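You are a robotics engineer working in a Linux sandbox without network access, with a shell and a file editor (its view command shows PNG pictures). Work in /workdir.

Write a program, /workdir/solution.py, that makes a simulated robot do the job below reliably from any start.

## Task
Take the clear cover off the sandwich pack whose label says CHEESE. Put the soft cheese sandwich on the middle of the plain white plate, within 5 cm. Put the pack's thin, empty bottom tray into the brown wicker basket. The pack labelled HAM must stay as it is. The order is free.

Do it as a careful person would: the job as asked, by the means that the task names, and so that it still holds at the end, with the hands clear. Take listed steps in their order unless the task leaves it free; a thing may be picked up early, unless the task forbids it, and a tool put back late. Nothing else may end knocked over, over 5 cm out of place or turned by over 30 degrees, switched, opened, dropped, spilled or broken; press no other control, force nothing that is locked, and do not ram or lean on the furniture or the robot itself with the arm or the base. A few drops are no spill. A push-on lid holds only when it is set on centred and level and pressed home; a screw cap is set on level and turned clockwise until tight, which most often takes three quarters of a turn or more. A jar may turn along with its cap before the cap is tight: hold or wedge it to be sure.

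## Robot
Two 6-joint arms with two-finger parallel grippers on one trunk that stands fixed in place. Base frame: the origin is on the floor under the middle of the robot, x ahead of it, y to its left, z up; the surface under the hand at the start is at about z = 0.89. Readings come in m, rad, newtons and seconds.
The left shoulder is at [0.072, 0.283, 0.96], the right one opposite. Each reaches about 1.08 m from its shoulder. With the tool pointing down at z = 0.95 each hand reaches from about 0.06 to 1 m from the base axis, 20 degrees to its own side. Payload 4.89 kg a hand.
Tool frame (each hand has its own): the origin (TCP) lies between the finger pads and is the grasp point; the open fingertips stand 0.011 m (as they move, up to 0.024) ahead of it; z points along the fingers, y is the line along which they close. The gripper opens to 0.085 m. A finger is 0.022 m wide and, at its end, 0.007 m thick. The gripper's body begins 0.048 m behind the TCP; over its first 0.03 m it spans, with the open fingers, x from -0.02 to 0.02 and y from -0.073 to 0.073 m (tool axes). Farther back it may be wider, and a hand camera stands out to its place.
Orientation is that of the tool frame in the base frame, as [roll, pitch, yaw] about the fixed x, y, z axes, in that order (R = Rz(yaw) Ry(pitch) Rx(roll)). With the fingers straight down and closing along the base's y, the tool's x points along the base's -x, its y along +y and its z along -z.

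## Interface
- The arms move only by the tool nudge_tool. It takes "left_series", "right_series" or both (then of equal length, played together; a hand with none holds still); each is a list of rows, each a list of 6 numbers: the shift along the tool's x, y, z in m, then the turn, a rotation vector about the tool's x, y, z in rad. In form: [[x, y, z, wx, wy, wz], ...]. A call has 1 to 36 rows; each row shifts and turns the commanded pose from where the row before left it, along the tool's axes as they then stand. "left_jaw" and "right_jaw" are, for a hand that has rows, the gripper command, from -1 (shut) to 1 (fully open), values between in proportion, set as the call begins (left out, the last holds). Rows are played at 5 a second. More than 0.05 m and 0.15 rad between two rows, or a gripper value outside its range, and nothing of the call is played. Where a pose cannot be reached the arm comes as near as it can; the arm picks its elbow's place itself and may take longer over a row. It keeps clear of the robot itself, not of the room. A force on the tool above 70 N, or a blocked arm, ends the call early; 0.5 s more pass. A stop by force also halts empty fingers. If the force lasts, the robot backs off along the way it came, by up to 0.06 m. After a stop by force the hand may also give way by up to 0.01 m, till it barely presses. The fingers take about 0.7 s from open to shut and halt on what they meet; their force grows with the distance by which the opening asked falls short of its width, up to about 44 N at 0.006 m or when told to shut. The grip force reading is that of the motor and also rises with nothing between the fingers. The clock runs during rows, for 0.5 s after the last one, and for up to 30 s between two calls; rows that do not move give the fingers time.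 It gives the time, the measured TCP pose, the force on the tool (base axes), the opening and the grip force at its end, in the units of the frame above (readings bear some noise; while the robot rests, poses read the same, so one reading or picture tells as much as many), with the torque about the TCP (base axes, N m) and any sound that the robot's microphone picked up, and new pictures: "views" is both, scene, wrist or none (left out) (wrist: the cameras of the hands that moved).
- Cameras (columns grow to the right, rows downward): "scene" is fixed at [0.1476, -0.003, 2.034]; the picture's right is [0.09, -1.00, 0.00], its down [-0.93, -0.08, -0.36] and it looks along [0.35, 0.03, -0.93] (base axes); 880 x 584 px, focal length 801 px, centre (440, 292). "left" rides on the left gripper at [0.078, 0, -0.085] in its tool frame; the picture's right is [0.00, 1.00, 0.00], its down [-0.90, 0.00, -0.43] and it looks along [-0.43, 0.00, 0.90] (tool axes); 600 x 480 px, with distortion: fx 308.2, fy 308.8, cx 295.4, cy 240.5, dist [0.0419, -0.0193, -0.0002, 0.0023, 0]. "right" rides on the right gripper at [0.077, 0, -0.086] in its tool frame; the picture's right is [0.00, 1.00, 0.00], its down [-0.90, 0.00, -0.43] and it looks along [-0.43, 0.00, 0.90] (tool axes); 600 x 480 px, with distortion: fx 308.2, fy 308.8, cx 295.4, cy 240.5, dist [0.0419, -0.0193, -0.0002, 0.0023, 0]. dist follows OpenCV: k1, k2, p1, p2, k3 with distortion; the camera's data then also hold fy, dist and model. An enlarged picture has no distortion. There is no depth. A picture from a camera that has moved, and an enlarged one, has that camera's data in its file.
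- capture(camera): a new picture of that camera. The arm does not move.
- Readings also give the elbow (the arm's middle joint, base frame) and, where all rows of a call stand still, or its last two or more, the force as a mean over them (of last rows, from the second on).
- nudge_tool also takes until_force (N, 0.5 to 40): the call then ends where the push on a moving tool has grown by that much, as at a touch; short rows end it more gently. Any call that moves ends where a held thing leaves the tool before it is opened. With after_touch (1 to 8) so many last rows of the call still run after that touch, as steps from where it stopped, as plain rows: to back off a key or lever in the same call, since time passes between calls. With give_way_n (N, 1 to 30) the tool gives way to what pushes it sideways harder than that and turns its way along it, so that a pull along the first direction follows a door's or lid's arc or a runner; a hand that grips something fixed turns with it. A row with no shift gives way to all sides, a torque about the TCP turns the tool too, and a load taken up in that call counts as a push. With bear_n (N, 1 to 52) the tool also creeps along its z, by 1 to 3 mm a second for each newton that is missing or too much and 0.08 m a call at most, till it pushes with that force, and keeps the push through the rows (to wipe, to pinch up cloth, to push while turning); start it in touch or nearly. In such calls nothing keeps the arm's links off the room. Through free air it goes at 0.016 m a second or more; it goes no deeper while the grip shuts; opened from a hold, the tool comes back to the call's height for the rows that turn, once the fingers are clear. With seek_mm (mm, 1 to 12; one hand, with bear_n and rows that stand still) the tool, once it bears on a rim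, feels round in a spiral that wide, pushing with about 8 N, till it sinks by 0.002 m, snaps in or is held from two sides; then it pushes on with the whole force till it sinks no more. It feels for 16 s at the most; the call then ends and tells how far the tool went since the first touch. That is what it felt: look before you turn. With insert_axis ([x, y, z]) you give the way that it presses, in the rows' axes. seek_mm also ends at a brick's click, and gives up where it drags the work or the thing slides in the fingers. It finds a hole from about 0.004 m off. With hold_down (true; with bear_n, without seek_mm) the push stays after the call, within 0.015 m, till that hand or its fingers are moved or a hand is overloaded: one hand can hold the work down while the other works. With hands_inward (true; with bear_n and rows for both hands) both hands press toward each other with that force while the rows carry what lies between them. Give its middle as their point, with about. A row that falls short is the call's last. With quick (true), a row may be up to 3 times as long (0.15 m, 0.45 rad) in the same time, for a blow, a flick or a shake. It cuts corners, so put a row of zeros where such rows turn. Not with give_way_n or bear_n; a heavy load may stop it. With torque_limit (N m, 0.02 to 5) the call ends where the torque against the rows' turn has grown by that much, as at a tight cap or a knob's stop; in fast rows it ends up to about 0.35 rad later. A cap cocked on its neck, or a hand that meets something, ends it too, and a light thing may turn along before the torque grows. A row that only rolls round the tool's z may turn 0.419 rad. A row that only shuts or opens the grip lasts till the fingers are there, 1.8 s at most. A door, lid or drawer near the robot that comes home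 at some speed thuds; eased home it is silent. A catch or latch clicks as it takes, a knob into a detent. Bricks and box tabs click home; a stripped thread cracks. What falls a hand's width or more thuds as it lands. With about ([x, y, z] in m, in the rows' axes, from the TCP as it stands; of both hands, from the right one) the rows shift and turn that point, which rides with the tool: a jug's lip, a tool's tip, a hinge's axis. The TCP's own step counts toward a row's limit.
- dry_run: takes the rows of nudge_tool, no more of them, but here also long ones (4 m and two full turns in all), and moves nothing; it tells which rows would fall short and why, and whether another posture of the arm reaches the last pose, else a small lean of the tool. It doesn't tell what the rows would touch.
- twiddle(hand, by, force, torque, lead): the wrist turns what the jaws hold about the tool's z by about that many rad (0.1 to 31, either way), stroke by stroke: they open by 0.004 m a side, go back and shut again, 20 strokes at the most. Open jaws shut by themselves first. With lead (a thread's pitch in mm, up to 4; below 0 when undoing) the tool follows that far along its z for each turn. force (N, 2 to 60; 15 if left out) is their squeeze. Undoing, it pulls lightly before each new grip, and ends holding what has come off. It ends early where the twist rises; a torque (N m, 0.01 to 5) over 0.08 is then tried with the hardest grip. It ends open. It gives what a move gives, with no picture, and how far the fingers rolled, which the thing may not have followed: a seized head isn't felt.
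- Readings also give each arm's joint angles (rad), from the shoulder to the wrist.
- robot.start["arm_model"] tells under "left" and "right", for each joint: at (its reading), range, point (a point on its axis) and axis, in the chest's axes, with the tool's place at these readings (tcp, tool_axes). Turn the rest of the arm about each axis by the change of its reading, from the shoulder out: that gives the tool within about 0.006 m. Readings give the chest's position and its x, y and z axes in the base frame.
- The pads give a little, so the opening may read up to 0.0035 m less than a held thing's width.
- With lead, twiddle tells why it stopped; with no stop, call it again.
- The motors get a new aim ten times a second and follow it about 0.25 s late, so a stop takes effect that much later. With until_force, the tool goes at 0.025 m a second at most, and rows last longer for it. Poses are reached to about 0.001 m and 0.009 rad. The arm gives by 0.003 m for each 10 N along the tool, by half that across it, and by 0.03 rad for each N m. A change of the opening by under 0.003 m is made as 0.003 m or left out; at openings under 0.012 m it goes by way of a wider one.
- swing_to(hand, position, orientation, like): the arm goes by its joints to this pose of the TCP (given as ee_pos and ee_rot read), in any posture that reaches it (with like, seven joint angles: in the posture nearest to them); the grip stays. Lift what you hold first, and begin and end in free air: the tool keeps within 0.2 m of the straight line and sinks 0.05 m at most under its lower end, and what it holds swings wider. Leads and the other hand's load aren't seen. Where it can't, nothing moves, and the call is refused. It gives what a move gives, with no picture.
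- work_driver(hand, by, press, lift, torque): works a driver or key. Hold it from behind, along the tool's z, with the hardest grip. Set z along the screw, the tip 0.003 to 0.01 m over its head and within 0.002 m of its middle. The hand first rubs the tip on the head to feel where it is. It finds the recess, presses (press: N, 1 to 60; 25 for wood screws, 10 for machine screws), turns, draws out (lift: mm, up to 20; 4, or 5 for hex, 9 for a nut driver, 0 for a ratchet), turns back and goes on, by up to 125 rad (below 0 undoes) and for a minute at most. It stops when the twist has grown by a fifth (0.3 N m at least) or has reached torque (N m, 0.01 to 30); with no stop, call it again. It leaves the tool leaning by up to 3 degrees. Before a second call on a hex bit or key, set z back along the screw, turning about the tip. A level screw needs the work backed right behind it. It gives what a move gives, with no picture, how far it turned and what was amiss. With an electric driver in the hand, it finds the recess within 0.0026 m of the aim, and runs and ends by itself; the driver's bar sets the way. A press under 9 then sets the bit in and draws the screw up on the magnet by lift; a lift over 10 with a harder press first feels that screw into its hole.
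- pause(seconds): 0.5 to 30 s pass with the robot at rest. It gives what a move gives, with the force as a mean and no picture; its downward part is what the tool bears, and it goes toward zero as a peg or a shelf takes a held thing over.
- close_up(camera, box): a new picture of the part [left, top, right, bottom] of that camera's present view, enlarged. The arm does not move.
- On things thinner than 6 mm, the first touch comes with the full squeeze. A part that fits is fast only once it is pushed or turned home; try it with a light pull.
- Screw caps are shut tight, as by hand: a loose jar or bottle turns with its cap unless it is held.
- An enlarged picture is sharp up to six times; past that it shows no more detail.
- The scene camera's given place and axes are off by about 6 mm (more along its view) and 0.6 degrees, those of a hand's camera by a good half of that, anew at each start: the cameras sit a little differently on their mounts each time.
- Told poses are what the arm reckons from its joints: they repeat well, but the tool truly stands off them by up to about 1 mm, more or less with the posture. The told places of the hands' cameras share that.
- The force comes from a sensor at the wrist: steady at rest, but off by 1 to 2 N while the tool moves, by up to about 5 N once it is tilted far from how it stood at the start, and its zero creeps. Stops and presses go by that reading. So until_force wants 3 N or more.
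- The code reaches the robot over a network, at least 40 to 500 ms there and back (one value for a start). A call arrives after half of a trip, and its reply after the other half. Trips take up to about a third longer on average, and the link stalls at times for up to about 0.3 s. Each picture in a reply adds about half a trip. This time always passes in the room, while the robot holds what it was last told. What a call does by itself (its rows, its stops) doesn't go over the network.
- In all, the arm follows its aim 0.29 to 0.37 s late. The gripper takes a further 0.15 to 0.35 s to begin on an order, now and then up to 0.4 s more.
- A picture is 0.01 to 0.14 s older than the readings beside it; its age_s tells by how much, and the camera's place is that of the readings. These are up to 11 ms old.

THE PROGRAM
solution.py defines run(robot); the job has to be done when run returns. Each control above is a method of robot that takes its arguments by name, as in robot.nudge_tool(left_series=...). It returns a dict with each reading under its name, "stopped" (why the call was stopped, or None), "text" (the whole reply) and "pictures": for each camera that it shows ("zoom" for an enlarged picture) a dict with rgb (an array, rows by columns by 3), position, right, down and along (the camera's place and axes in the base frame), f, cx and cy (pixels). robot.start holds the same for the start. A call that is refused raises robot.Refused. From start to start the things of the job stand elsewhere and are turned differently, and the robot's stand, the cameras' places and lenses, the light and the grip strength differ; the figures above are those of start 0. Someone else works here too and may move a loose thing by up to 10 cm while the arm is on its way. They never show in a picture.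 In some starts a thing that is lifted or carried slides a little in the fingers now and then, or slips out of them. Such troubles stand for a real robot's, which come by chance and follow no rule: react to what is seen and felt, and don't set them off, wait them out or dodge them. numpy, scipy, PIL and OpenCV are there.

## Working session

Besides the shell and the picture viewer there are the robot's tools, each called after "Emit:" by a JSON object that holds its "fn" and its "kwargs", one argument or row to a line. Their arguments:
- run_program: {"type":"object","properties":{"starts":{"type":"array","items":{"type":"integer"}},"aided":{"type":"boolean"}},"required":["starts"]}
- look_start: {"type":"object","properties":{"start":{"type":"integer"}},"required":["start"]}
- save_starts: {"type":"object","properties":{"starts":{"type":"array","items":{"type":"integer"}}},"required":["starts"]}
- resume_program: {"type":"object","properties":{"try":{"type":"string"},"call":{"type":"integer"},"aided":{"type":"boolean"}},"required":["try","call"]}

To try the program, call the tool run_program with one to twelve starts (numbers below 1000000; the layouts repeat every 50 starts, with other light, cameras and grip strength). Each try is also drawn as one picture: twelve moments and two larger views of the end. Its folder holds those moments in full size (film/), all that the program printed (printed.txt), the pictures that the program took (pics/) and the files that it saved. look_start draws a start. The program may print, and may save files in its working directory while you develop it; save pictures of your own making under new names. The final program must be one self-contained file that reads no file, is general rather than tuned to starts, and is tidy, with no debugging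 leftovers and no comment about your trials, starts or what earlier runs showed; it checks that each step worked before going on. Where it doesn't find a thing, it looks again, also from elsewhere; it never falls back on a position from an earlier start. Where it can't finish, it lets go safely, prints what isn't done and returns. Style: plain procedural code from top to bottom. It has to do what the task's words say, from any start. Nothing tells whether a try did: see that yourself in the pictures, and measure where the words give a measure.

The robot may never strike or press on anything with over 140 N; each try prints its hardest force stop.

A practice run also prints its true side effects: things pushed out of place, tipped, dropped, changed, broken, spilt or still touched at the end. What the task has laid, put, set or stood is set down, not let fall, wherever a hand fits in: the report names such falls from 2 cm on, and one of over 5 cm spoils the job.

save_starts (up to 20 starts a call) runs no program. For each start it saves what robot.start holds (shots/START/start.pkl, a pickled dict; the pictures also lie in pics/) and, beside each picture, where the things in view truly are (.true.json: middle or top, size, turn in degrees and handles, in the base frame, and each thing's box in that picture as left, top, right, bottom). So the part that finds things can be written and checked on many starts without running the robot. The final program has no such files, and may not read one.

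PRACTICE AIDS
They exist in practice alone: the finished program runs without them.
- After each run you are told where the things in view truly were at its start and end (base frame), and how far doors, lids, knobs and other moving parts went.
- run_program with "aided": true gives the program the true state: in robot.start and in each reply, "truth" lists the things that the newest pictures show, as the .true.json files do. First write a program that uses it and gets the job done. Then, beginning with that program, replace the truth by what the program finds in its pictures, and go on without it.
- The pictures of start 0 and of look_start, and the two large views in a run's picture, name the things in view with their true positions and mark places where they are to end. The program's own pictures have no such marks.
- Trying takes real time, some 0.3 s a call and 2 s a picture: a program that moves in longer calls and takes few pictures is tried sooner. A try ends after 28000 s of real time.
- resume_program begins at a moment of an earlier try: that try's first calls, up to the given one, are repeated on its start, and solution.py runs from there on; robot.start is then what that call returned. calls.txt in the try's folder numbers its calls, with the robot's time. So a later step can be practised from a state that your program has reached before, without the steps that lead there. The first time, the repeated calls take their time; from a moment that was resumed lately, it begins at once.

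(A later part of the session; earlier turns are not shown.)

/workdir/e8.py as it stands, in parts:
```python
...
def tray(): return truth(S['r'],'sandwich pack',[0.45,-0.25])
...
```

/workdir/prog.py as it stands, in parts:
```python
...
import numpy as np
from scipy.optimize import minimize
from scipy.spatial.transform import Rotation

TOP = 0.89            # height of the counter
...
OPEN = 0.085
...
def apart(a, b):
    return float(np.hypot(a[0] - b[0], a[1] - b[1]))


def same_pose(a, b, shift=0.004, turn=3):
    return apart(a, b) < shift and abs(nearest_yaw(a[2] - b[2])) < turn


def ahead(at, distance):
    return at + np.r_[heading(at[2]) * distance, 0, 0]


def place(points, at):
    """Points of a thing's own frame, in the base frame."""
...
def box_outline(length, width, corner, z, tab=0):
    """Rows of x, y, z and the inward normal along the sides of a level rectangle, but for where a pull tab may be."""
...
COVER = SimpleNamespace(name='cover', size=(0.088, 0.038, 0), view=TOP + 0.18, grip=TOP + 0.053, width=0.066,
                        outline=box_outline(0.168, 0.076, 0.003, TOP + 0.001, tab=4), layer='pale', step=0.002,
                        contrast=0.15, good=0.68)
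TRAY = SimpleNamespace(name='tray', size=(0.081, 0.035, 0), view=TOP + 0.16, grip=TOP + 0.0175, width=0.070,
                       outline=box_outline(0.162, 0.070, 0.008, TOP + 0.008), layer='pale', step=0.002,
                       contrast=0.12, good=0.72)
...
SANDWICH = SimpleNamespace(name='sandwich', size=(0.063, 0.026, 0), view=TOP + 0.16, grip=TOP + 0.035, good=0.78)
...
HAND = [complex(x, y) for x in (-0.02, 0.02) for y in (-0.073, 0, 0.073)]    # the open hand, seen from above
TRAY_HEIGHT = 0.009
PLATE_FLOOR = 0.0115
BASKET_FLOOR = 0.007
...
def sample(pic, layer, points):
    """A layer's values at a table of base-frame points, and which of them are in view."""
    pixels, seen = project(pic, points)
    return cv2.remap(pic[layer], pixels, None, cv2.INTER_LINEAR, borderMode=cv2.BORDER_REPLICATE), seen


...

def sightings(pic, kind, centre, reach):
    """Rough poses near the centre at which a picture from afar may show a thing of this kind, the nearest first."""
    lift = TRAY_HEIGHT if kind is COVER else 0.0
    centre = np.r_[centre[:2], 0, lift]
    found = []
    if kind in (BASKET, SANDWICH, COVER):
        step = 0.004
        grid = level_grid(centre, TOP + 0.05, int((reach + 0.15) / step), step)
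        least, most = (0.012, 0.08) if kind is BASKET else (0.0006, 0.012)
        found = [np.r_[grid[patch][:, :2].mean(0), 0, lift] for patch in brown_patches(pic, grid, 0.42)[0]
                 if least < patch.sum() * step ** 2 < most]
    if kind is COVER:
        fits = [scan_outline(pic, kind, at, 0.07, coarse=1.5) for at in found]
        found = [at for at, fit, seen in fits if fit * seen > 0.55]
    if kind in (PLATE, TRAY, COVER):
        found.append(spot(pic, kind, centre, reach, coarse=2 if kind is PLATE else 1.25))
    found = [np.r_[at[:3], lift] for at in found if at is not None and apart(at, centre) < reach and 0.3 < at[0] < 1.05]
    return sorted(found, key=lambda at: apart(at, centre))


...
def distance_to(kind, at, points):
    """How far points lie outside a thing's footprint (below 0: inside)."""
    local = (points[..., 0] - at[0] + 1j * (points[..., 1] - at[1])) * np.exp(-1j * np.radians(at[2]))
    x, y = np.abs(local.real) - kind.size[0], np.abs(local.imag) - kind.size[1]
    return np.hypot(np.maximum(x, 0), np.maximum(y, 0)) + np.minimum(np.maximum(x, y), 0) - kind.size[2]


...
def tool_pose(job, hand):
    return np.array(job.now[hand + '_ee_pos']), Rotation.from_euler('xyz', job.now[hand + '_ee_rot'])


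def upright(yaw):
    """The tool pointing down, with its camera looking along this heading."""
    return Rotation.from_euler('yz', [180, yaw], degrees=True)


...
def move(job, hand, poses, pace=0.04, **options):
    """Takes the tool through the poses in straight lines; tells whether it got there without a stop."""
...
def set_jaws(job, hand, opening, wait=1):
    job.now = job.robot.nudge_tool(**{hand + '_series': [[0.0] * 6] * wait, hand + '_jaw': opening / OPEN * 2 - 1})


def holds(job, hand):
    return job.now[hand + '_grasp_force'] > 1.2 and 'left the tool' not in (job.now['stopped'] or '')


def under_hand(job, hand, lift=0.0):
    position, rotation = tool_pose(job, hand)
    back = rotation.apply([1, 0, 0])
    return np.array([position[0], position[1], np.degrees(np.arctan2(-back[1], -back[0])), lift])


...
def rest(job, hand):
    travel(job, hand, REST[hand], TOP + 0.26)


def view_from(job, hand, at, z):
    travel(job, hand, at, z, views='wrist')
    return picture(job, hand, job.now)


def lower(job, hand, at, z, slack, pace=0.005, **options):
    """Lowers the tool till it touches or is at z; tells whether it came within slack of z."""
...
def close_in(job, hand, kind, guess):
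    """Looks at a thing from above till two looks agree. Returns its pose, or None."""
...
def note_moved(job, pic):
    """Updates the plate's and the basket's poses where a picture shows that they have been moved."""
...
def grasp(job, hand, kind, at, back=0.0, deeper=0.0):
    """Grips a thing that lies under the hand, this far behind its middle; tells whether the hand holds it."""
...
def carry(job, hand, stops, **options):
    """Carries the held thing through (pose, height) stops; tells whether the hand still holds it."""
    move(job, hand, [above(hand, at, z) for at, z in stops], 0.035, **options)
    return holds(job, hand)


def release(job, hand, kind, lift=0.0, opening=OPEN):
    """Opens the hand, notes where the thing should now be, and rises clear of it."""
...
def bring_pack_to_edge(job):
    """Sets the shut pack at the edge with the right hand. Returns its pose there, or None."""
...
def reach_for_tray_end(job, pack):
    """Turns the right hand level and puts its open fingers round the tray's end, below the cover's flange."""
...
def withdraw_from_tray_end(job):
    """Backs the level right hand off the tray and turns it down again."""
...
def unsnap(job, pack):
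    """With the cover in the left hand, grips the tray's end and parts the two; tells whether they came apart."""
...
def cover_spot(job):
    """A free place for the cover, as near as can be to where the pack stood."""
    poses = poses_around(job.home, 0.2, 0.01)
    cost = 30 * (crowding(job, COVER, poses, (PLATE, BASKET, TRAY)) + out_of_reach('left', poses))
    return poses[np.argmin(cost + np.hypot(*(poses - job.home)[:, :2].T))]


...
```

```bash
cd /workdir; sed -n 660,1000p prog.py; cat t17.py; cat mk2.sh mkd.sh dev.py xdrop.py
```

```text
# ------------------------------------------------------------------ the cover

def edge_pose(job):
    """Where the pack is to stand for opening: one end over the edge, clear of plate and basket."""
    poses = np.array([(job.edge - OVERHANG + TRAY.size[0], y, 0, TRAY_HEIGHT) for y in np.arange(-0.19, -0.02, 0.01)])
    return poses[np.argmin(20 * crowding(job, COVER, poses, (PLATE, BASKET)) + np.abs(poses[:, 1] - job.home[1]))]


def bring_pack_to_edge(job):
    """Sets the shut pack at the edge with the right hand. Returns its pose there, or None."""
    for _ in range(7):
        pack = locate(job, 'right', COVER)
        if pack is None:
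            break
        pack[3] = TRAY_HEIGHT
        note_moved(job, job.view)
        goal = edge_pose(job)
        overhang = job.edge - ahead(pack, -TRAY.size[0])[0]
        if abs(overhang - OVERHANG - 0.002) < 0.008 and same_pose(pack, goal, 0.025, 6):
            return pack
        goal[2] = nearest_yaw(goal[2], pack[2])
        via = via_point(job, 'right', COVER, pack, goal, (PLATE, BASKET))
        if grasp(job, 'right', COVER, pack):
            z = COVER.grip + TRAY_HEIGHT
            if carry(job, 'right', [(pack, z + 0.008), (via, z + 0.008), (goal, z + 0.008)]):
                lower(job, 'right', goal, z, 0.01, 0.003)
            release(job, 'right', COVER, TRAY_HEIGHT)
    return None


def swing(job, rotation, posture):
    job.now = job.robot.swing_to(hand='right', position=SWING_POINT.tolist(), like=posture,
                                 orientation=rotation.as_euler('xyz').tolist())


def at_tray_end(pack, depth, z=TOP - 0.004):
    """The level right hand's pose with its grasp point this deep past the tray's free end."""
    return np.r_[ahead(pack, depth - TRAY.size[0])[:2], z], level(pack[2])


def reach_for_tray_end(job, pack):
    """Turns the right hand level and puts its open fingers round the tray's end, below the cover's flange."""
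    move(job, 'right', [(SWING_POINT, upright(0))])
    swing(job, level(pack[2]), LEVEL_POSTURE)
    job.level_at = pack
    if not move(job, 'right', [at_tray_end(pack, -0.035, CLEAR), at_tray_end(pack, -0.035)], 0.03):
        return False
    if move(job, 'right', [at_tray_end(pack, 0.008)], 0.005, until_force=4):
        return True
    return apart(tool_pose(job, 'right')[0], at_tray_end(pack, 0.008)[0]) < 0.008


def withdraw_from_tray_end(job):
    """Backs the level right hand off the tray and turns it down again."""
    if job.level_at is not None:
        pack, job.level_at = job.level_at, None
        if job.now['right_finger_gap'] < OPEN - 0.004:
            set_jaws(job, 'right', OPEN)
        move(job, 'right', [at_tray_end(pack, -0.035, job.now['right_ee_pos'][2]), at_tray_end(pack, -0.035, CLEAR),
                            (SWING_POINT, level(pack[2]))], 0.03)
        swing(job, upright(0), DOWN_POSTURE)
        rest(job, 'right')


def unsnap(job, pack):
    """With the cover in the left hand, grips the tray's end and parts the two; tells whether they came apart."""
    def on_tray():
        return abs(job.now['right_finger_gap'] - TRAY.width) < 0.003 and job.now['right_grasp_force'] > 5

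    set_jaws(job, 'right', TRAY.width - 0.004)
    parted = on_tray()
    if parted:
        parted = move(job, 'left', [above('left', pack, COVER.grip + TRAY_HEIGHT + 0.012)], 0.005, until_force=35)
        parted = 'pop' in job.now['text'] or (parted and on_tray() and holds(job, 'left'))
    set_jaws(job, 'right', OPEN)
    return parted


def cover_spot(job):
    """A free place for the cover, as near as can be to where the pack stood."""
    poses = poses_around(job.home, 0.2, 0.01)
    cost = 30 * (crowding(job, COVER, poses, (PLATE, BASKET, TRAY)) + out_of_reach('left', poses))
    return poses[np.argmin(cost + np.hypot(*(poses - job.home)[:, :2].T))]


def take_cover_off(job):
    for _ in range(5):
        pack = bring_pack_to_edge(job)
        if pack is None:
            return False
        job.at['tray'], job.at['sandwich'] = pack * (1, 1, 1, 0), pack
        done = False
        if reach_for_tray_end(job, pack):
            seen = close_in(job, 'left', COVER, pack)
            note_moved(job, job.view)
            goal, high = cover_spot(job), COVER.grip + TRAY_HEIGHT + 0.072
            if seen is not None and same_pose(seen, pack, 0.007) and grasp(job, 'left', COVER, pack):
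                if unsnap(job, pack):
                    done = carry(job, 'left', [(pack, high), (goal, high), (goal, COVER.grip + 0.02)])
                    if done:
                        lower(job, 'left', goal, COVER.grip - 0.001, 0.015, 0.004)
                else:
                    lower(job, 'left', pack, COVER.grip + TRAY_HEIGHT, 0.01, 0.004)
                release(job, 'left', COVER)
                cover = locate(job, 'left', COVER)
                done = cover is not None and apart(cover, pack) > 0.13
        rest(job, 'left')
        withdraw_from_tray_end(job)
        if done:
            return True
    return False


# ------------------------------------------------------------------ the sandwich

def support_height(job, at):
    """How high above the counter the sandwich stands, or has to be gripped, at this place."""
    if distance_to(TRAY, job.at['tray'], at) < 0:
        return TRAY_HEIGHT
    return PLATE_FLOOR if distance_to(PLATE, job.at['plate'], at) < 0.06 else 0.0


def put_sandwich_on_plate(job):
    for _ in range(7):
        plate = locate(job, 'left', PLATE)
        sandwich = None if plate is None else locate(job, 'left', SANDWICH)
        if sandwich is None:
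            return False
        if apart(sandwich, plate) < 0.03:
            return True
        sandwich[3] = support_height(job, sandwich)
        goal, high = np.r_[plate[:2], sandwich[2], 0], SANDWICH.grip + 0.036
        via = via_point(job, 'left', SANDWICH, sandwich, goal, (COVER, BASKET))
        if grasp(job, 'left', SANDWICH, sandwich):
            stops = [(sandwich, high), (via, high), (goal, high)]
            for _ in range(3):
                if not carry(job, 'left', stops, views='wrist'):
                    break
                plate = spot(picture(job, 'left', job.now), PLATE, goal, 0.12)
                if plate is None or apart(plate, goal) < 0.012:
                    break
                goal = np.r_[plate[:2], goal[2:]]
                stops = [(goal, high)]
            if holds(job, 'left'):
                lower(job, 'left', goal, SANDWICH.grip + PLATE_FLOOR - 0.002, 0.015, 0.003)
            release(job, 'left', SANDWICH, PLATE_FLOOR, opening=0.075)
    return False


# ------------------------------------------------------------------ the tray

def rising_spot(job, tray, basket):
    """Where the tray is raised on its way to the basket: well back from the edge and with room round it."""
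    poses = poses_around(tray, 0.2, 0.01)
    shares = np.linspace(0.2, 1, 5)[:, None, None]
    lack = crowding(job, TRAY, tray + shares * (poses - tray), (COVER, BASKET, PLATE)).mean(0)
    way = np.hypot(*(poses - tray)[:, :2].T) * 1.2 + np.hypot(*(poses - basket)[:, :2].T)
    return poses[np.argmin(way + 30 * lack + 5 * np.maximum(job.edge + 0.09 - poses[:, 0], 0))]


def tray_hold(job, tray):
    """How far behind its middle and how much deeper the tray is gripped, or None where the hand has no room.

    An end that sticks out over the edge gives the safest hold, for there the fingers reach down past the tray.
    """
    end = TRAY.size[0] - 0.02
    if place([(0.011 - end, -0.05), (0.011 - end, 0.05)], tray)[:, 0].max() < job.edge - 0.003:
        return end, 0.015
    for back in (0.0, end, -end):
        if lack_of_room(job, HAND, ahead(tray, -back), (BASKET, COVER), 0.008) == 0:
            return back, 0.0
    return None


def push_tray_free(job, tray):
    """With the shut fingers, pushes a tray that lies hard by something along its length into the open."""
    def finger_at(at, length):
        return np.r_[ahead(at, -np.sign(length) * (TRAY.size[0] + 0.025))[:2], nearest_yaw(at[2] + 90), 0]

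    def cost(length):
        goal = ahead(tray, length)
        lack = lack_of_room(job, HAND, finger_at(tray, length), (BASKET, COVER), 0.005)
        return 30 * (lack + crowding(job, TRAY, goal, (BASKET, COVER, PLATE))) + abs(length) + apart(goal, job.home)

    set_jaws(job, 'right', 0)
    for length in sorted((min(way * np.arange(0.04, 0.25, 0.02), key=cost) for way in (1, -1)), key=cost):
        start, z = finger_at(tray, length), TOP + 0.026
        if travel(job, 'right', start, CLEAR) and lower(job, 'right', start, z, 0.003):
            job.at['tray'] = ahead(tray, length)
            end = finger_at(ahead(tray, length + np.sign(length) * 0.018), length)
            move(job, 'right', [above('right', end, z)], 0.005, until_force=5)
            break
    travel(job, 'right', under_hand(job, 'right'), CLEAR)
    set_jaws(job, 'right', OPEN)


def lower_tray_into_basket(job, basket, back):
    """With the tray over the basket, follows the basket if it has been moved and sets the tray on its floor."""
    for _ in range(5):
        seen, hold = spot(picture(job, 'right', job.now), BASKET, basket, 0.12), ahead(basket, -back)
        if seen is not None and same_pose(seen, basket, 0.008, 3):
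            if (carry(job, 'right', [(hold, TRAY.grip + 0.112)], views='wrist') and
                    still_there(job, 'right', BASKET, basket) and
                    lower(job, 'right', hold, TRAY.grip + BASKET_FLOOR - 0.003, 0.018)):
                return
            stops = [(under_hand(job, 'right'), TOP + 0.18), (hold, TOP + 0.18)]
        elif seen is not None:
            basket = job.at['basket'] = np.r_[seen[:2], nearest_yaw(seen[2], basket[2]), 0]
            stops = [(ahead(basket, -back), TOP + 0.18)]
        else:
            stops = [(ahead(basket, -0.035), BASKET.view)]
        if not holds(job, 'right') or not carry(job, 'right', stops, views='wrist'):
            return
    if carry(job, 'right', [(ahead(basket, -back), TOP + 0.18)]):
        lower(job, 'right', ahead(basket, -back), TRAY.grip, 0.02)


def put_tray_in_basket(job):
    for _ in range(9):
        basket = locate(job, 'right', BASKET)
        if basket is None:
            return False
        if shows_tray_inside(job.view, basket):
            return True
        tray = locate(job, 'right', TRAY)
        if tray is None:
            return False
        tray[3] = basket[3] = 0.0
        basket[2] = nearest_yaw(basket[2], 0.2 * tray[2])
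        note_moved(job, job.view)
        rise, hold = rising_spot(job, tray, basket), tray_hold(job, tray)
        if hold is None:
            push_tray_free(job, tray)
        elif grasp(job, 'right', TRAY, tray, *hold):
            stops = [(tray, TRAY.grip + 0.012), (rise, TRAY.grip + 0.012), (rise, CLEAR), (basket, TOP + 0.18)]
            if carry(job, 'right', [(ahead(at, -hold[0]), z) for at, z in stops], views='wrist'):
                lower_tray_into_basket(job, basket, hold[0])
            release(job, 'right', TRAY, opening=0.080)
    return False


# ------------------------------------------------------------------ the job

def clear_hands(job):
    """Sets down whatever is still held and takes both hands away from the things."""
    if job.level_at is not None:
        set_jaws(job, 'right', OPEN)
    for hand in ('left', 'right'):
        if hand == 'right':
            withdraw_from_tray_end(job)
        if job.now[hand + '_finger_gap'] < OPEN - 0.004:
            if holds(job, hand):
                lower(job, hand, under_hand(job, hand), TRAY.grip, 1.0)
            set_jaws(job, hand, OPEN)
        rest(job, hand)


def run(robot):
    job = SimpleNamespace(robot=robot, now=robot.start, at={}, cast={}, level_at=None,
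                          mount={camera: np.zeros(3) for camera in ('scene', 'left', 'right')})
    to_do = ['take the cover off the CHEESE pack', 'put the sandwich on the plate', 'put the tray into the basket']
    try:
        if survey(job) and take_cover_off(job):
            to_do.pop(0)
            if put_sandwich_on_plate(job):
                to_do.pop(0)
                rest(job, 'left')
                if put_tray_in_basket(job):
                    to_do.pop(0)
    except robot.Refused as refusal:
        print('The robot refused a call:', refusal)
    clear_hands(job)
    print('Not done: ' + '; '.join(to_do) + '.' if to_do else 'The job is done.')
from ds2 import *
import sys,time
from PIL import Image
from scipy.optimize import differential_evolution
from scipy.spatial.transform import Rotation
TOP=P.TOP
FL=P.box_outline(0.163,0.071,0.0,0.0)[:,:3]
def flange(p):
    pts=FL@Rotation.from_euler('xyz',p[2:5].T,degrees=True).as_matrix().transpose(0,2,1)
    return pts+np.c_[p[:2].T,TOP+p[5]-pts[...,2].min(1)][:,None]
def askew(pic,near,seed):
    band=np.minimum(cv2.morphologyEx(pic['pale'],cv2.MORPH_TOPHAT,np.ones((13,13))),CAP)/CAP
    pic=dict(pic,band=(cv2.GaussianBlur(band,(0,0),1.5)+cv2.GaussianBlur(band,(0,0),5))/2)
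    def cost(p):
        v,seen=P.sample(pic,'band',flange(p)); return -np.where(seen,v,0.3).mean(1)
    b=[(near[0]-0.02,near[0]+0.18),(near[1]-0.06,near[1]+0.06),(-45,45),(-10,35),(-25,25),(0,0.012)]
    r=differential_evolution(cost,b,popsize=POP,maxiter=IT,tol=0,vectorized=True,updating='deferred',polish=False,seed=seed,strategy=ST,recombination=0.9,mutation=(0.3,0.8))
    return r.x,-r.fun,pic
CAP=0.5;POP=60;IT=250;ST='rand1bin'
ims=[]
for d in sorted(glob.glob('runs/%s_start*'%sys.argv[1]), key=lambda d:int(d.split('start')[1])):
    ns=[int(l.split()[0]) for l in open(d+'/log.txt') if 'DROP take' in l]
    Q=[q for q in pics([d[5:]], lambda p: ns[0]<p['n']<ns[0]+8 and p['cam']=='left')]
    q=Q[min(1,len(Q)-1)]
    near=np.array(q['K']['cheese sandwich']['centre'])
    a=q['rgb'].copy()
    for seed in range(3):
        t=time.time(); x,f,pp=askew(q,near,seed); print(d[9:],q['n'],x,round(f,2),round(time.time()-t,1),[q['K']['sandwich pack cover'].get(k) for k in('centre','yaw','tilt')] if seed==0 else '')
        for u,v in P.project(q,flange(x[:,None]))[0][0]: cv2.circle(a,(int(u),int(v)),1,[(255,0,0),(0,255,0),(0,255,255)][seed],-1)
    ims.append(np.vstack([a[:300,120:480],lab(pp['band'][:300,120:480]*255,d[9:])]))
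Image.fromarray(np.vstack([np.hstack(ims[i:i+5]) for i in range(0,len(ims),5)])).save('pics/a.png')
#!/bin/bash
cat prog.py dev.py $1 > solution.py; python -m py_compile solution.py
#!/bin/bash
(cat prog.py dev.py; echo "PLAN = $1"; echo "SEED = ${2:-0}"; cat xdrop.py) > solution.py; python -m py_compile solution.py


# ======== development wrapper ========
import pickle, sys, warnings
warnings.simplefilter('ignore')
np.set_printoptions(precision=4, suppress=True, linewidth=200)
_D = dict(log=[], pics=[], K={}, n=0, job=None)
_run = run
def _say(*a): _D['log'].append('%3d %6.1f ' % (_D['n'], _D.get('clock', 0)) + ' '.join(str(x) for x in a))
def _note(r, name):
    K = _D['K']
    st = [f.f_code.co_name for f in _frames()]
    if 'clock' in r: _D['clock'] = r['clock']; _D['r'] = r
    for t in r.get('truth', []):
        n = t['name']
        if n in ('sandwich pack', 'sandwich pack cover') and t['centre'][1] > 0.4 and t['centre'][0] > 0.69 and t.get('yaw') == -96: continue
        if n in ('side plate', 'wicker basket', 'ham sandwich') and n in K and np.linalg.norm(np.subtract(t['centre'], K[n]['centre'])) > 0.003:
            _say('! MOVED', n, K[n]['centre'], K[n].get('yaw'), t['centre'], t.get('yaw'))
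        K[n] = t
    for c, p in r.get('pictures', {}).items():
        _D['pics'].append(dict(p, cam=c, K=dict(K), tag='/'.join(st[::-1]), n=_D['n'], gap=_D['r'].get(c + '_finger_gap'), rgb=cv2.imencode('.jpg', p['rgb'], [1, 97])[1],
                               mount=None if _D['job'] is None else _D['job'].mount[c].copy()))
    if 'clock' in r:
        heard = [l for l in r['text'].split('\n') if l.startswith('heard')]
        _say('!' if heard or (r['stopped'] and 'as was asked' not in r['stopped']) else '.', '<'.join(st[:4]), 'L', r['left_ee_pos'], r['left_finger_gap'], r['left_grasp_force'], 'R', r['right_ee_pos'], r['right_finger_gap'], r['right_grasp_force'], (r['stopped'] or '')[:90], *heard)
    return r
def _frames():
    f = sys._getframe(2)
    while f is not None and f.f_code.co_name != 'run':
        if not f.f_code.co_name.startswith(('_', '<')): yield f
        f = f.f_back
class _Robot:
    def __init__(s, r): s.r = r; s.Refused = r.Refused; s.start = _note(r.start, 'start')
    def __getattr__(s, n):
        def _call(**k):
            _D['n'] += 1
            return _note(getattr(s.r, n)(**k), n)
        return _call
_NAMES = dict(cover='sandwich pack cover', tray='sandwich pack', basket='wicker basket', plate='side plate', sandwich='cheese sandwich')
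def _true(kind):
    t = _D['K'].get(_NAMES[kind.name])
    if t is None: return None
    yaw = t.get('yaw', 0) + (90 if kind.name in ('cover', 'tray') else 0); c = np.array(t['centre'][:2])
    if 'corners' in t:
        q = np.array(t['corners']); d = max(q[0] - q[1], q[1] - q[2], key=np.linalg.norm); yaw = np.degrees(np.arctan2(d[1], d[0])); c = q.mean(0)[:2]
    if kind.name == 'cover': c = c + 0.004 * heading(yaw)
    return np.r_[c, yaw, 0]
def _wrap(name):
    f = globals()[name]
    def _w(*a, **k):
        if a and isinstance(a[0], SimpleNamespace) and hasattr(a[0], 'robot'): _D['job'] = a[0]
        out = f(*a, **k)
        kind = next((x for x in a if isinstance(x, SimpleNamespace) and hasattr(x, 'name')), SANDWICH if name == 'fit_sandwich' else None)
        at = out[0] if isinstance(out, tuple) else out; e = ''
        if kind is not None and isinstance(at, np.ndarray) and _true(kind) is not None and name != 'via_point':
            T = _true(kind); e = 'err %.1f %.1f %.1f' % (*(1000 * (at - T)[:2]), 0 if kind is PLATE else nearest_yaw(at[2] - T[2]))
        shown = out if not isinstance(out, tuple) else ' '.join(str(np.round(x, 4 if isinstance(x, np.ndarray) else 2)) for x in out)
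        if name == 'still_there':
            _p = picture(a[0], a[1], a[0].now); _f = (fit_sandwich(_p, a[3], 0.03) if kind is SANDWICH else fit_outline(_p, kind, a[3])); e = 'fit %.2f off %s' % (_f[1], (_f[0] - a[3]) * (1000, 1000, 1, 1000))
        if name == 'calibrate': e = str(a[0].mount[a[1]] * 1000)
        _say('!' if name in _LOUD and (out is None or out is False) else '-', name, kind.name if kind else '', shown, e)
        return out
    globals()[name] = _w
_LOUD = ('close_in', 'grasp', 'carry', 'calibrate', 'unsnap', 'reach_for_tray_end', 'still_there', 'lower', 'bring_pack_to_edge', 'read_label', 'find_edge')
for _n in _LOUD + ('scan_outline', 'fit_sandwich', 'spot_edge', 'shows_tray_inside', 'has_flange', 'via_point', 'cover_spot', 'rising_spot', 'survey', 'tray_hold', 'push_tray_free'):
    if _n in globals(): _wrap(_n)
def run(robot):
    try: _run(_Robot(robot))
    finally:
        pickle.dump((_D['log'], _D['pics'], 0), open('data.pkl', 'wb'))
        open('log.txt', 'w').write('\n'.join(_D['log']) + '\n')

# test harness: lets go on purpose during some carries, to practise the recovery
_carry = carry
_PLAN = PLAN
_RNG = []
def _truth(job, names):
    r = job.robot.capture(camera='scene')
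    return [(t['name'], t['centre'], t.get('yaw'), t.get('tilt')) for t in r.get('truth', []) if t['name'] in names and t['centre'][1] < 0.37]
def carry(job, hand, stops, **options):
    who = sys._getframe(1).f_code.co_name
    if not _RNG: _RNG.append(np.random.default_rng(int(job.robot.start['pictures']['scene']['rgb'].sum()) % 100003 + SEED))
    if not _PLAN.get(who) or len(stops) < 2:
        return _carry(job, hand, stops, **options)
    lo, hi = _PLAN[who].pop(0)
    way = [np.r_[under_hand(job, hand)[:3], job.now[hand + '_ee_pos'][2]]] + [np.r_[at[:3], z] for at, z in stops]
    fine = np.vstack([np.linspace(a, b, max(int(np.linalg.norm((a - b)[[0, 1, 3]]) / 0.002), 1), endpoint=False) for a, b in zip(way, way[1:])])
    leg = np.concatenate([[k] * max(int(np.linalg.norm((a - b)[[0, 1, 3]]) / 0.002), 1) for k, (a, b) in enumerate(zip(way, way[1:]))])
    u = _RNG[0].uniform(lo, hi)
    if who == 'put_tray_in_basket':
        back = (job.at['tray'][:2] - way[0][:2]) @ heading(way[0][2])
        i = int(np.argmax(distance_to(BASKET, job.at['basket'], np.array([ahead(q, back) for q in fine])) < u))
    elif who == 'put_sandwich_on_plate':
        i = int(np.argmax(distance_to(PLATE, job.at['plate'], fine) < u))
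    else:
        i = int(u * (len(fine) - 1))
    f = lambda q: (np.r_[q[:3], 0], q[3])
    if not _carry(job, hand, stops[:leg[i]] + [f(fine[i])]): return False
    j = min(i + 20, len(fine) - 1)
    gap = min(job.now[hand + '_finger_gap'] + 0.008, OPEN)
    move(job, hand, [above(hand, *f(fine[j]))], 0.035, **{hand + '_jaw': gap / OPEN * 2 - 1})
    job.now = job.robot.pause(seconds=1.0)
    _say('! DROP', who, round(u, 3), fine[i], _truth(job, dict(put_tray_in_basket=('sandwich pack', 'wicker basket'), put_sandwich_on_plate=('cheese sandwich', 'side plate')).get(who, ('sandwich pack cover', 'cheese sandwich'))))
    return False
```

```bash
cd /workdir; python t17.py 044 2>&1 | tail -32; grep -h DROP runs/044_start*/log.txt | grep take_cover | cut -c1-330
```

```text
start0 57 [ 0.5203 -0.0641 27.3283  0.0007  5.9656  0.    ] 0.62 1.4 [[0.519, -0.082, 0.944], -84.0, 28]
start0 57 [ 0.5203 -0.064  27.348   0.0042  6.0092  0.    ] 0.62 0.9 
start0 57 [ 0.5203 -0.064  27.3532  0.0114  6.0086  0.    ] 0.62 1.6 
start3 56 [ 0.472  -0.0551 31.7916 11.4471 -4.3402  0.    ] 0.61 1.5 [[0.472, -0.078, 0.961], -101.0, 34]
start3 56 [ 0.472  -0.0551 31.7309 11.4619 -4.3322  0.    ] 0.61 1.4 
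start3 56 [ 0.472  -0.0551 31.8028 11.4603 -4.3401  0.    ] 0.61 1.7 
start5 57 [ 0.5686 -0.0945  0.0057 23.806   5.2681  0.    ] 0.61 1.7 [[0.581, -0.092, 0.962], -85.0, 24]
start5 57 [ 0.5686 -0.0946 -0.0021 23.7661  5.2613  0.    ] 0.61 1.7 
start5 57 [ 0.5686 -0.0945  0.0395 23.8186  5.2849  0.    ] 0.61 1.5 
start9 58 [ 0.4582 -0.1519  0.0045 12.5929 -0.2693  0.    ] 0.61 1.0 [[0.461, -0.151, 0.951], -90.0, 12]
start9 58 [ 0.4581 -0.1519  0.0138 12.7564 -0.2775  0.    ] 0.61 1.5 
start9 58 [ 0.4582 -0.1519  0.0059 12.5886 -0.267   0.    ] 0.61 1.4 
start12 56 [ 0.3907 -0.1534 -0.3947  1.3121 -3.2637  0.0047] 0.65 1.4 [[0.387, -0.152, 0.939], -93.0, 0]
start12 56 [ 0.3908 -0.1534 -0.1456  1.3202 -3.229   0.0048] 0.65 1.6 
start12 56 [ 0.3908 -0.1534 -0.3619  1.3446 -3.2768  0.0047] 0.65 1.6 
start14 57 [  0.4692  -0.096  -25.8674  11.6785   3.2871   0.    ] 0.65 1.7 [[0.469, -0.079, 0.959], -82.0, 28]
start14 57 [  0.4692  -0.0959 -25.7995  11.6476   3.312    0.    ] 0.65 1.5 
start14 57 [  0.4691  -0.096  -25.8985  11.7214   3.2892   0.    ] 0.65 1.2 
start15 57 [ 0.4365 -0.0954 -1.1596  1.3742  0.1443  0.0029] 0.63 1.5 [[0.432, -0.096, 0.939], -90.0, 0]
start15 57 [ 0.4365 -0.0954 -1.1428  1.3705  0.1454  0.0029] 0.63 1.5 
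start15 57 [ 0.4365 -0.0954 -1.1656  1.3793  0.1458  0.0029] 0.63 1.5 
start16 57 [ 0.4623 -0.0471  0.0012 15.8785  1.6836  0.    ] 0.63 1.7 [[0.469, -0.046, 0.953], -88.0, 16]
start16 57 [ 0.4623 -0.0471 -0.0011 15.916   1.718   0.    ] 0.63 1.7 
start16 57 [ 0.4623 -0.0471 -0.0014 15.8799  1.688   0.    ] 0.63 1.7 
start17 56 [ 0.4336 -0.0996  0.4556  1.3368 -0.6306  0.0054] 0.64 1.3 [[0.429, -0.1, 0.94], -91.0, 0]
start17 56 [ 0.4336 -0.0996  0.5387  1.3762 -0.6129  0.0054] 0.64 1.3 
start17 56 [ 0.4336 -0.0995  0.5456  1.3353 -0.5751  0.0053] 0.64 1.5 
start21 58 [ 0.6291 -0.1059 -0.002   5.6341  3.7948  0.    ] 0.61 1.4 [[0.627, -0.106, 0.938], -86.0, 5]
start21 58 [  0.5412  -0.1076 -13.9526  29.1478   0.785    0.    ] 0.45 1.6 
start21 58 [ 0.6291 -0.1058 -0.0021  5.6374  3.8582  0.    ] 0.61 1.6 
 53  115.9 ! DROP take_cover_off 0.609 [ 0.513  -0.0485  0.4421  1.024 ] [('cheese sandwich', [0.382, -0.05, 0.915], None, None), ('sandwich pack cover', [0.519, -0.082, 0.944], -84.0, 28)]
 52  118.4 ! DROP take_cover_off 0.096 [ 0.3826 -0.1491  0.3051  0.9931] [('cheese sandwich', [0.383, -0.15, 0.915], None, None), ('sandwich pack cover', [0.387, -0.152, 0.939], -93.0, 0)]
 53  109.6 ! DROP take_cover_off 0.286 [ 0.461  -0.1     0.2176  1.024 ] [('cheese sandwich', [0.436, -0.098, 0.915], None, None), ('sandwich pack cover', [0.469, -0.079, 0.959], -82.0, 28)]
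 53  117.5 ! DROP take_cover_off 0.086 [ 0.4322 -0.1     0.903   0.9899] [('cheese sandwich', [0.432, -0.098, 0.915], None, None), ('sandwich pack cover', [0.432, -0.096, 0.939], -90.0, 0)]
 53  134.3 ! DROP take_cover_off 0.253 [ 0.4501 -0.0491  0.0777  1.024 ] [('cheese sandwich', [0.432, -0.048, 0.915], None, None), ('sandwich pack cover', [0.469, -0.046, 0.953], -88.0, 16)]
 53  114.5 ! DROP take_cover_off 0.033 [ 0.4327 -0.101   0.6047  0.9736] [('cheese sandwich', [0.43, -0.102, 0.915], None, None), ('sandwich pack cover', [0.429, -0.1, 0.94], -91.0, 0)]
 54  137.9 ! DROP take_cover_off 0.502 [ 0.5831 -0.099  -0.0329  1.024 ] [('cheese sandwich', [0.482, -0.098, 0.915], None, None), ('sandwich pack cover', [0.627, -0.106, 0.938], -86.0, 5)]
 52  127.7 ! DROP take_cover_off 0.309 [ 0.467  -0.0513 -0.0188  1.024 ] [('cheese sandwich', [0.434, -0.053, 0.915], None, None), ('sandwich pack cover', [0.472, -0.078, 0.961], -101.0, 34)]
 53  132.0 ! DROP take_cover_off 0.477 [ 0.5732 -0.0973  0.7687  1.024 ] [('cheese sandwich', [0.484, -0.1, 0.915], None, None), ('sandwich pack cover', [0.581, -0.092, 0.962], -85.0, 24)]
 54  127.8 ! DROP take_cover_off 0.165 [ 0.4316 -0.1513  0.3019  1.0159] [('cheese sandwich', [0.432, -0.152, 0.915], None, None), ('sandwich pack cover', [0.461, -0.151, 0.951], -90.0, 12)]
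```

View /workdir/pics/a.png

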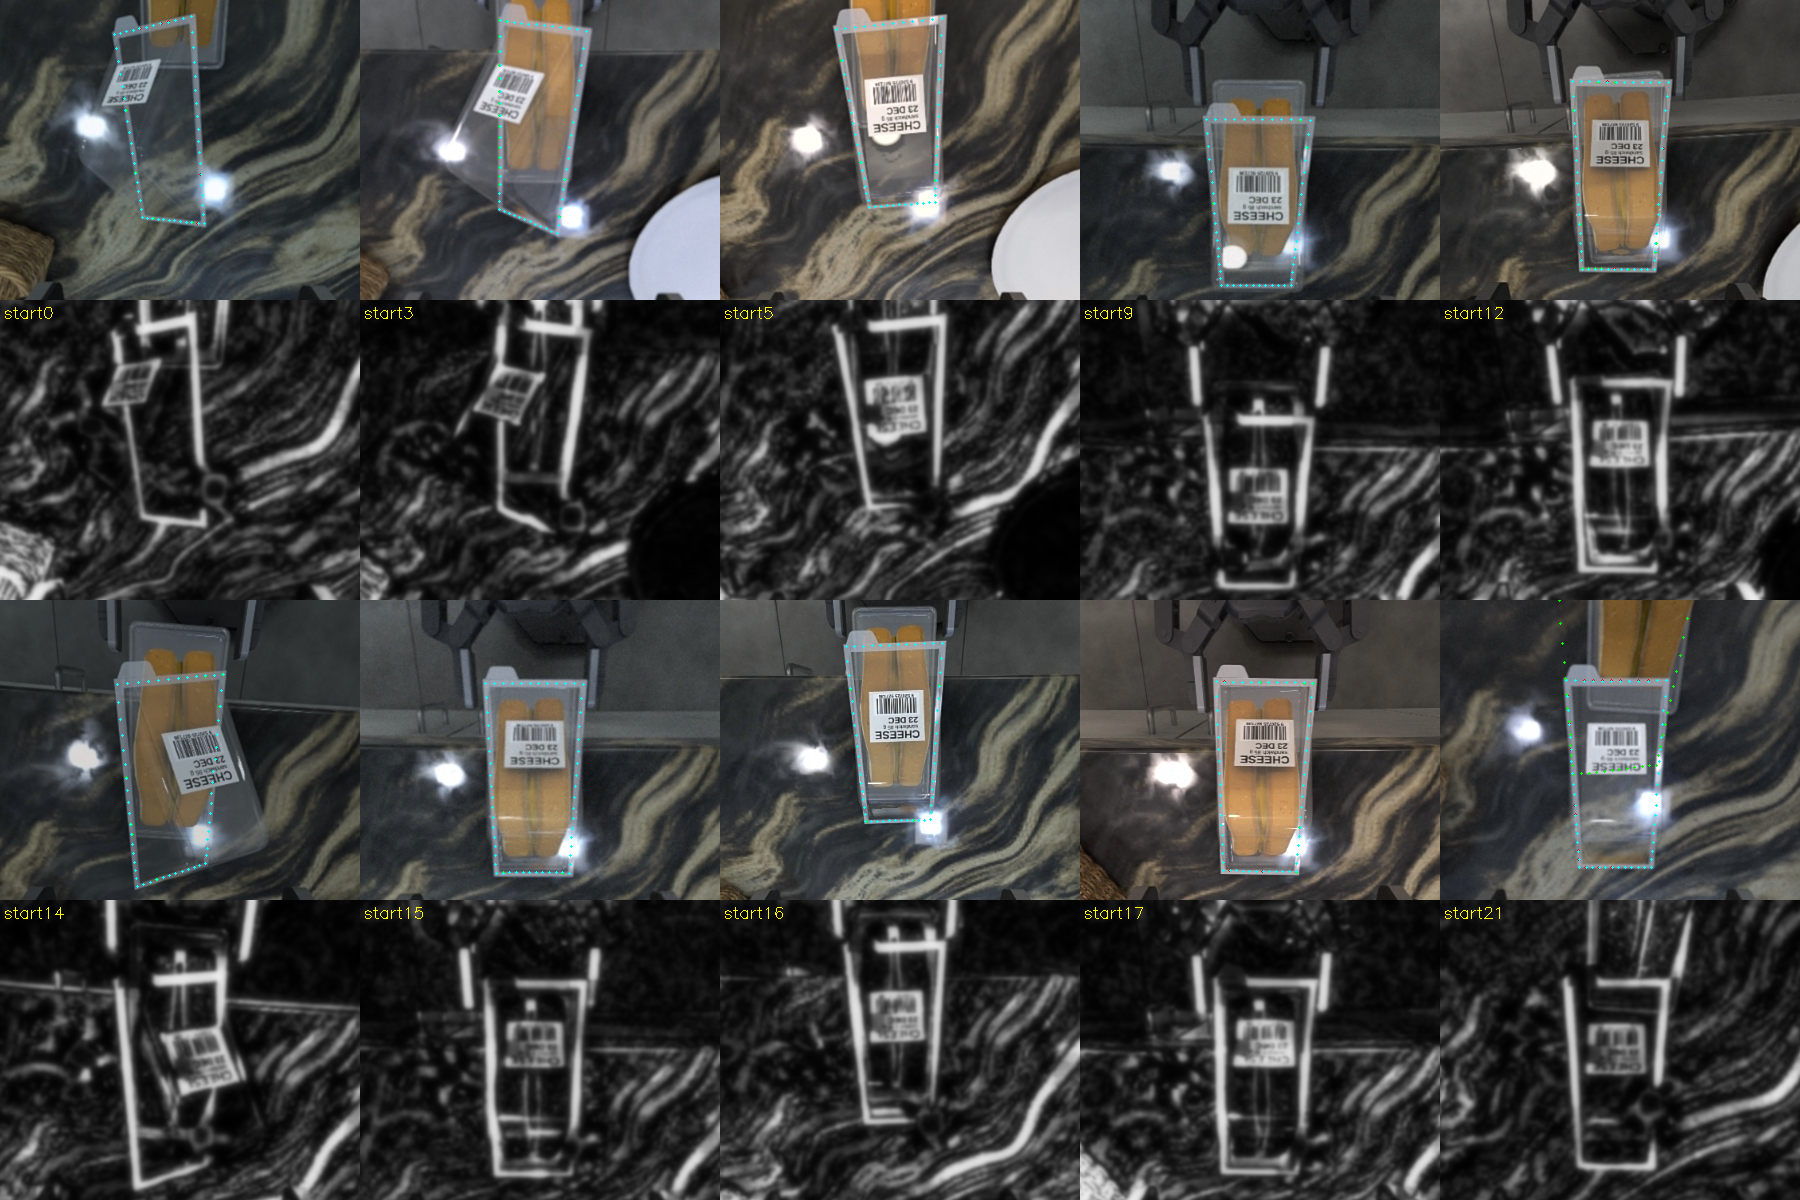

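```bash
cd /workdir; cp prog.py prog_v044.py; python - <<'EOF'
s = open('prog.py').read()
s = s.replace("from scipy.optimize import minimize\n", "from scipy.optimize import differential_evolution, minimize\n")
s = s.replace('''TRAY_HEIGHT = 0.009
''', '''FLANGE = box_outline(0.163, 0.071, 0, 0)[:, :3]    # the middle line of the whitish band round the cover's foot
TRAY_HEIGHT = 0.009
''')
s = s.replace('''def sightings(pic, kind, centre, reach):''', '''def spot_loose_cover(pic, pack):
    """The middle and the turn of the flange of a cover that lies on the open pack at any slant, or None."""
    band = np.minimum(cv2.morphologyEx(pic['pale'], cv2.MORPH_TOPHAT, np.ones((13, 13))), 0.5)
    pic = dict(pic, band=cv2.GaussianBlur(band, (0, 0), 1.5) + cv2.GaussianBlur(band, (0, 0), 5))

    def flanges(poses):
        points = FLANGE @ Rotation.from_euler('xyz', poses[3:].T, degrees=True).as_matrix().transpose(0, 2, 1)
        return points + np.c_[poses[:2].T, poses[2] - points[..., 2].min(1)][:, None]

    def cost(poses):
        values, seen = sample(pic, 'band', flanges(poses))
        return -np.where(seen, values, 0.3).mean(1)

    bounds = [(pack[0] - 0.02, pack[0] + 0.18), (pack[1] - 0.07, pack[1] + 0.07), (TOP, TOP + 0.012),
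              (-45, 45), (-10, 35), (-25, 25)]
    best = min((differential_evolution(cost, bounds, 'rand1bin', maxiter=250, popsize=60, tol=0, mutation=(0.3, 0.8),
                                       recombination=0.9, seed=seed, polish=False, updating='deferred', vectorized=True)
                for seed in range(3)), key=lambda found: found.fun)
    if best.fun > -0.53:
        return None
    return flanges(best.x[:, None])[0].mean(0), Rotation.from_euler('xyz', best.x[3:], degrees=True)


def sightings(pic, kind, centre, reach):''')
old = s[s.index("def take_cover_off(job):"):s.index("# ------------------------------------------------------------------ the sandwich")]
new = '''def set_cover_aside(job, hand):
    """Carries the loose cover to a free place; tells whether it is then seen to stand clear of the tray."""
    goal, high = cover_spot(job), COVER.grip + TRAY_HEIGHT + 0.072
    if carry(job, hand, [(under_hand(job, hand), high), (goal, high), (goal, COVER.grip + 0.02)]):
        lower(job, hand, goal, COVER.grip - 0.001, 0.015, 0.004)
    release(job, hand, COVER)
    cover = close_in(job, hand, COVER, job.at['cover'])
    if cover is None:
        return False
    job.at['cover'] = cover * (1, 1, 1, 0)
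    return distance_to(TRAY, job.at['tray'], place(FLANGE, cover)).min() > 0


def grasp_slanted_cover(job, middle, turn):
    """Grips a cover that lies aslant and lifts it off what it leans on; tells whether the right hand holds it."""
    def over(height, lift=0.0):
        return middle + turn.apply([0, 0, height]) + (0, 0, lift), turn * upright(0)

    grip = COVER.grip - TOP
    if move(job, 'right', [over(grip + 0.05, 0.04), over(grip + 0.05)], 0.02):
        move(job, 'right', [over(grip)], 0.005, until_force=3.5)
        if np.linalg.norm(tool_pose(job, 'right')[0] - over(grip)[0]) < 0.006:
            set_jaws(job, 'right', COVER.width - 0.006)
            if holds(job, 'right') and move(job, 'right', [over(grip, 0.06)], 0.02):
                return True
            set_jaws(job, 'right', OPEN)
    move(job, 'right', [over(grip + 0.05, 0.04)], 0.02)
    return False


def clear_fallen_cover(job, pack):
    """Deals with a cover that has slipped from the hand; tells whether the sandwich then stands free of it."""
    for shift in (0.04, 0.02, 0.06, 0.04):
        found = spot_loose_cover(view_from(job, 'right', ahead(pack, shift), TOP + 0.2), pack)
        if found is None:
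            if close_in(job, 'right', SANDWICH, pack) is not None:
                return True
        elif apart(found[0], pack) < 0.012:
            job.at['cover'] = pack
            break
        elif grasp_slanted_cover(job, *found) and set_cover_aside(job, 'right'):
            return True
    return False


def take_cover_off(job):
    for _ in range(5):
        pack = bring_pack_to_edge(job)
        if pack is None:
            return False
        job.at['tray'], job.at['sandwich'] = pack * (1, 1, 1, 0), pack
        parted = done = False
        if reach_for_tray_end(job, pack):
            seen = close_in(job, 'left', COVER, pack)
            note_moved(job, job.view)
            if seen is not None and same_pose(seen, pack, 0.007) and grasp(job, 'left', COVER, pack):
                parted = unsnap(job, pack)
                if parted:
                    done = set_cover_aside(job, 'left')
                else:
                    lower(job, 'left', pack, COVER.grip + TRAY_HEIGHT, 0.01, 0.004)
                    release(job, 'left', COVER, TRAY_HEIGHT)
        rest(job, 'left')
        withdraw_from_tray_end(job)
        if parted and not done:
            done = clear_fallen_cover(job, pack)
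            rest(job, 'right')
        if done:
            return True
    return False


'''
s = s.replace(old, new)
open('prog.py', 'w').write(s)
d = open('dev.py').read()
d = d.replace("'read_label', 'find_edge')", "'read_label', 'find_edge', 'grasp_slanted_cover', 'clear_fallen_cover', 'set_cover_aside')")
d = d.replace("'push_tray_free'):", "'push_tray_free', 'spot_loose_cover'):")
d = d.replace("str(np.round(x, 4 if isinstance(x, np.ndarray) else 2))", "str(np.round(x.as_euler('xyz', degrees=True) if isinstance(x, Rotation) else x, 4 if isinstance(x, np.ndarray) else 2))")
open('dev.py', 'w').write(d)
EOF
python - <<'EOF'
import sys; sys.path.insert(0,'/workdir')
import prog as P, numpy as np
print(P.FLANGE.mean(0), P.FLANGE.shape)
import scipy; print(scipy.__version__)
EOF
./mkd.sh "dict(set_cover_aside=[(0.12,0.6)], put_sandwich_on_plate=[(-0.04,0.05)])" 1
```

```text
[1.38777878e-18 1.15648232e-18 0.00000000e+00] (60, 3)
1.16.1
```

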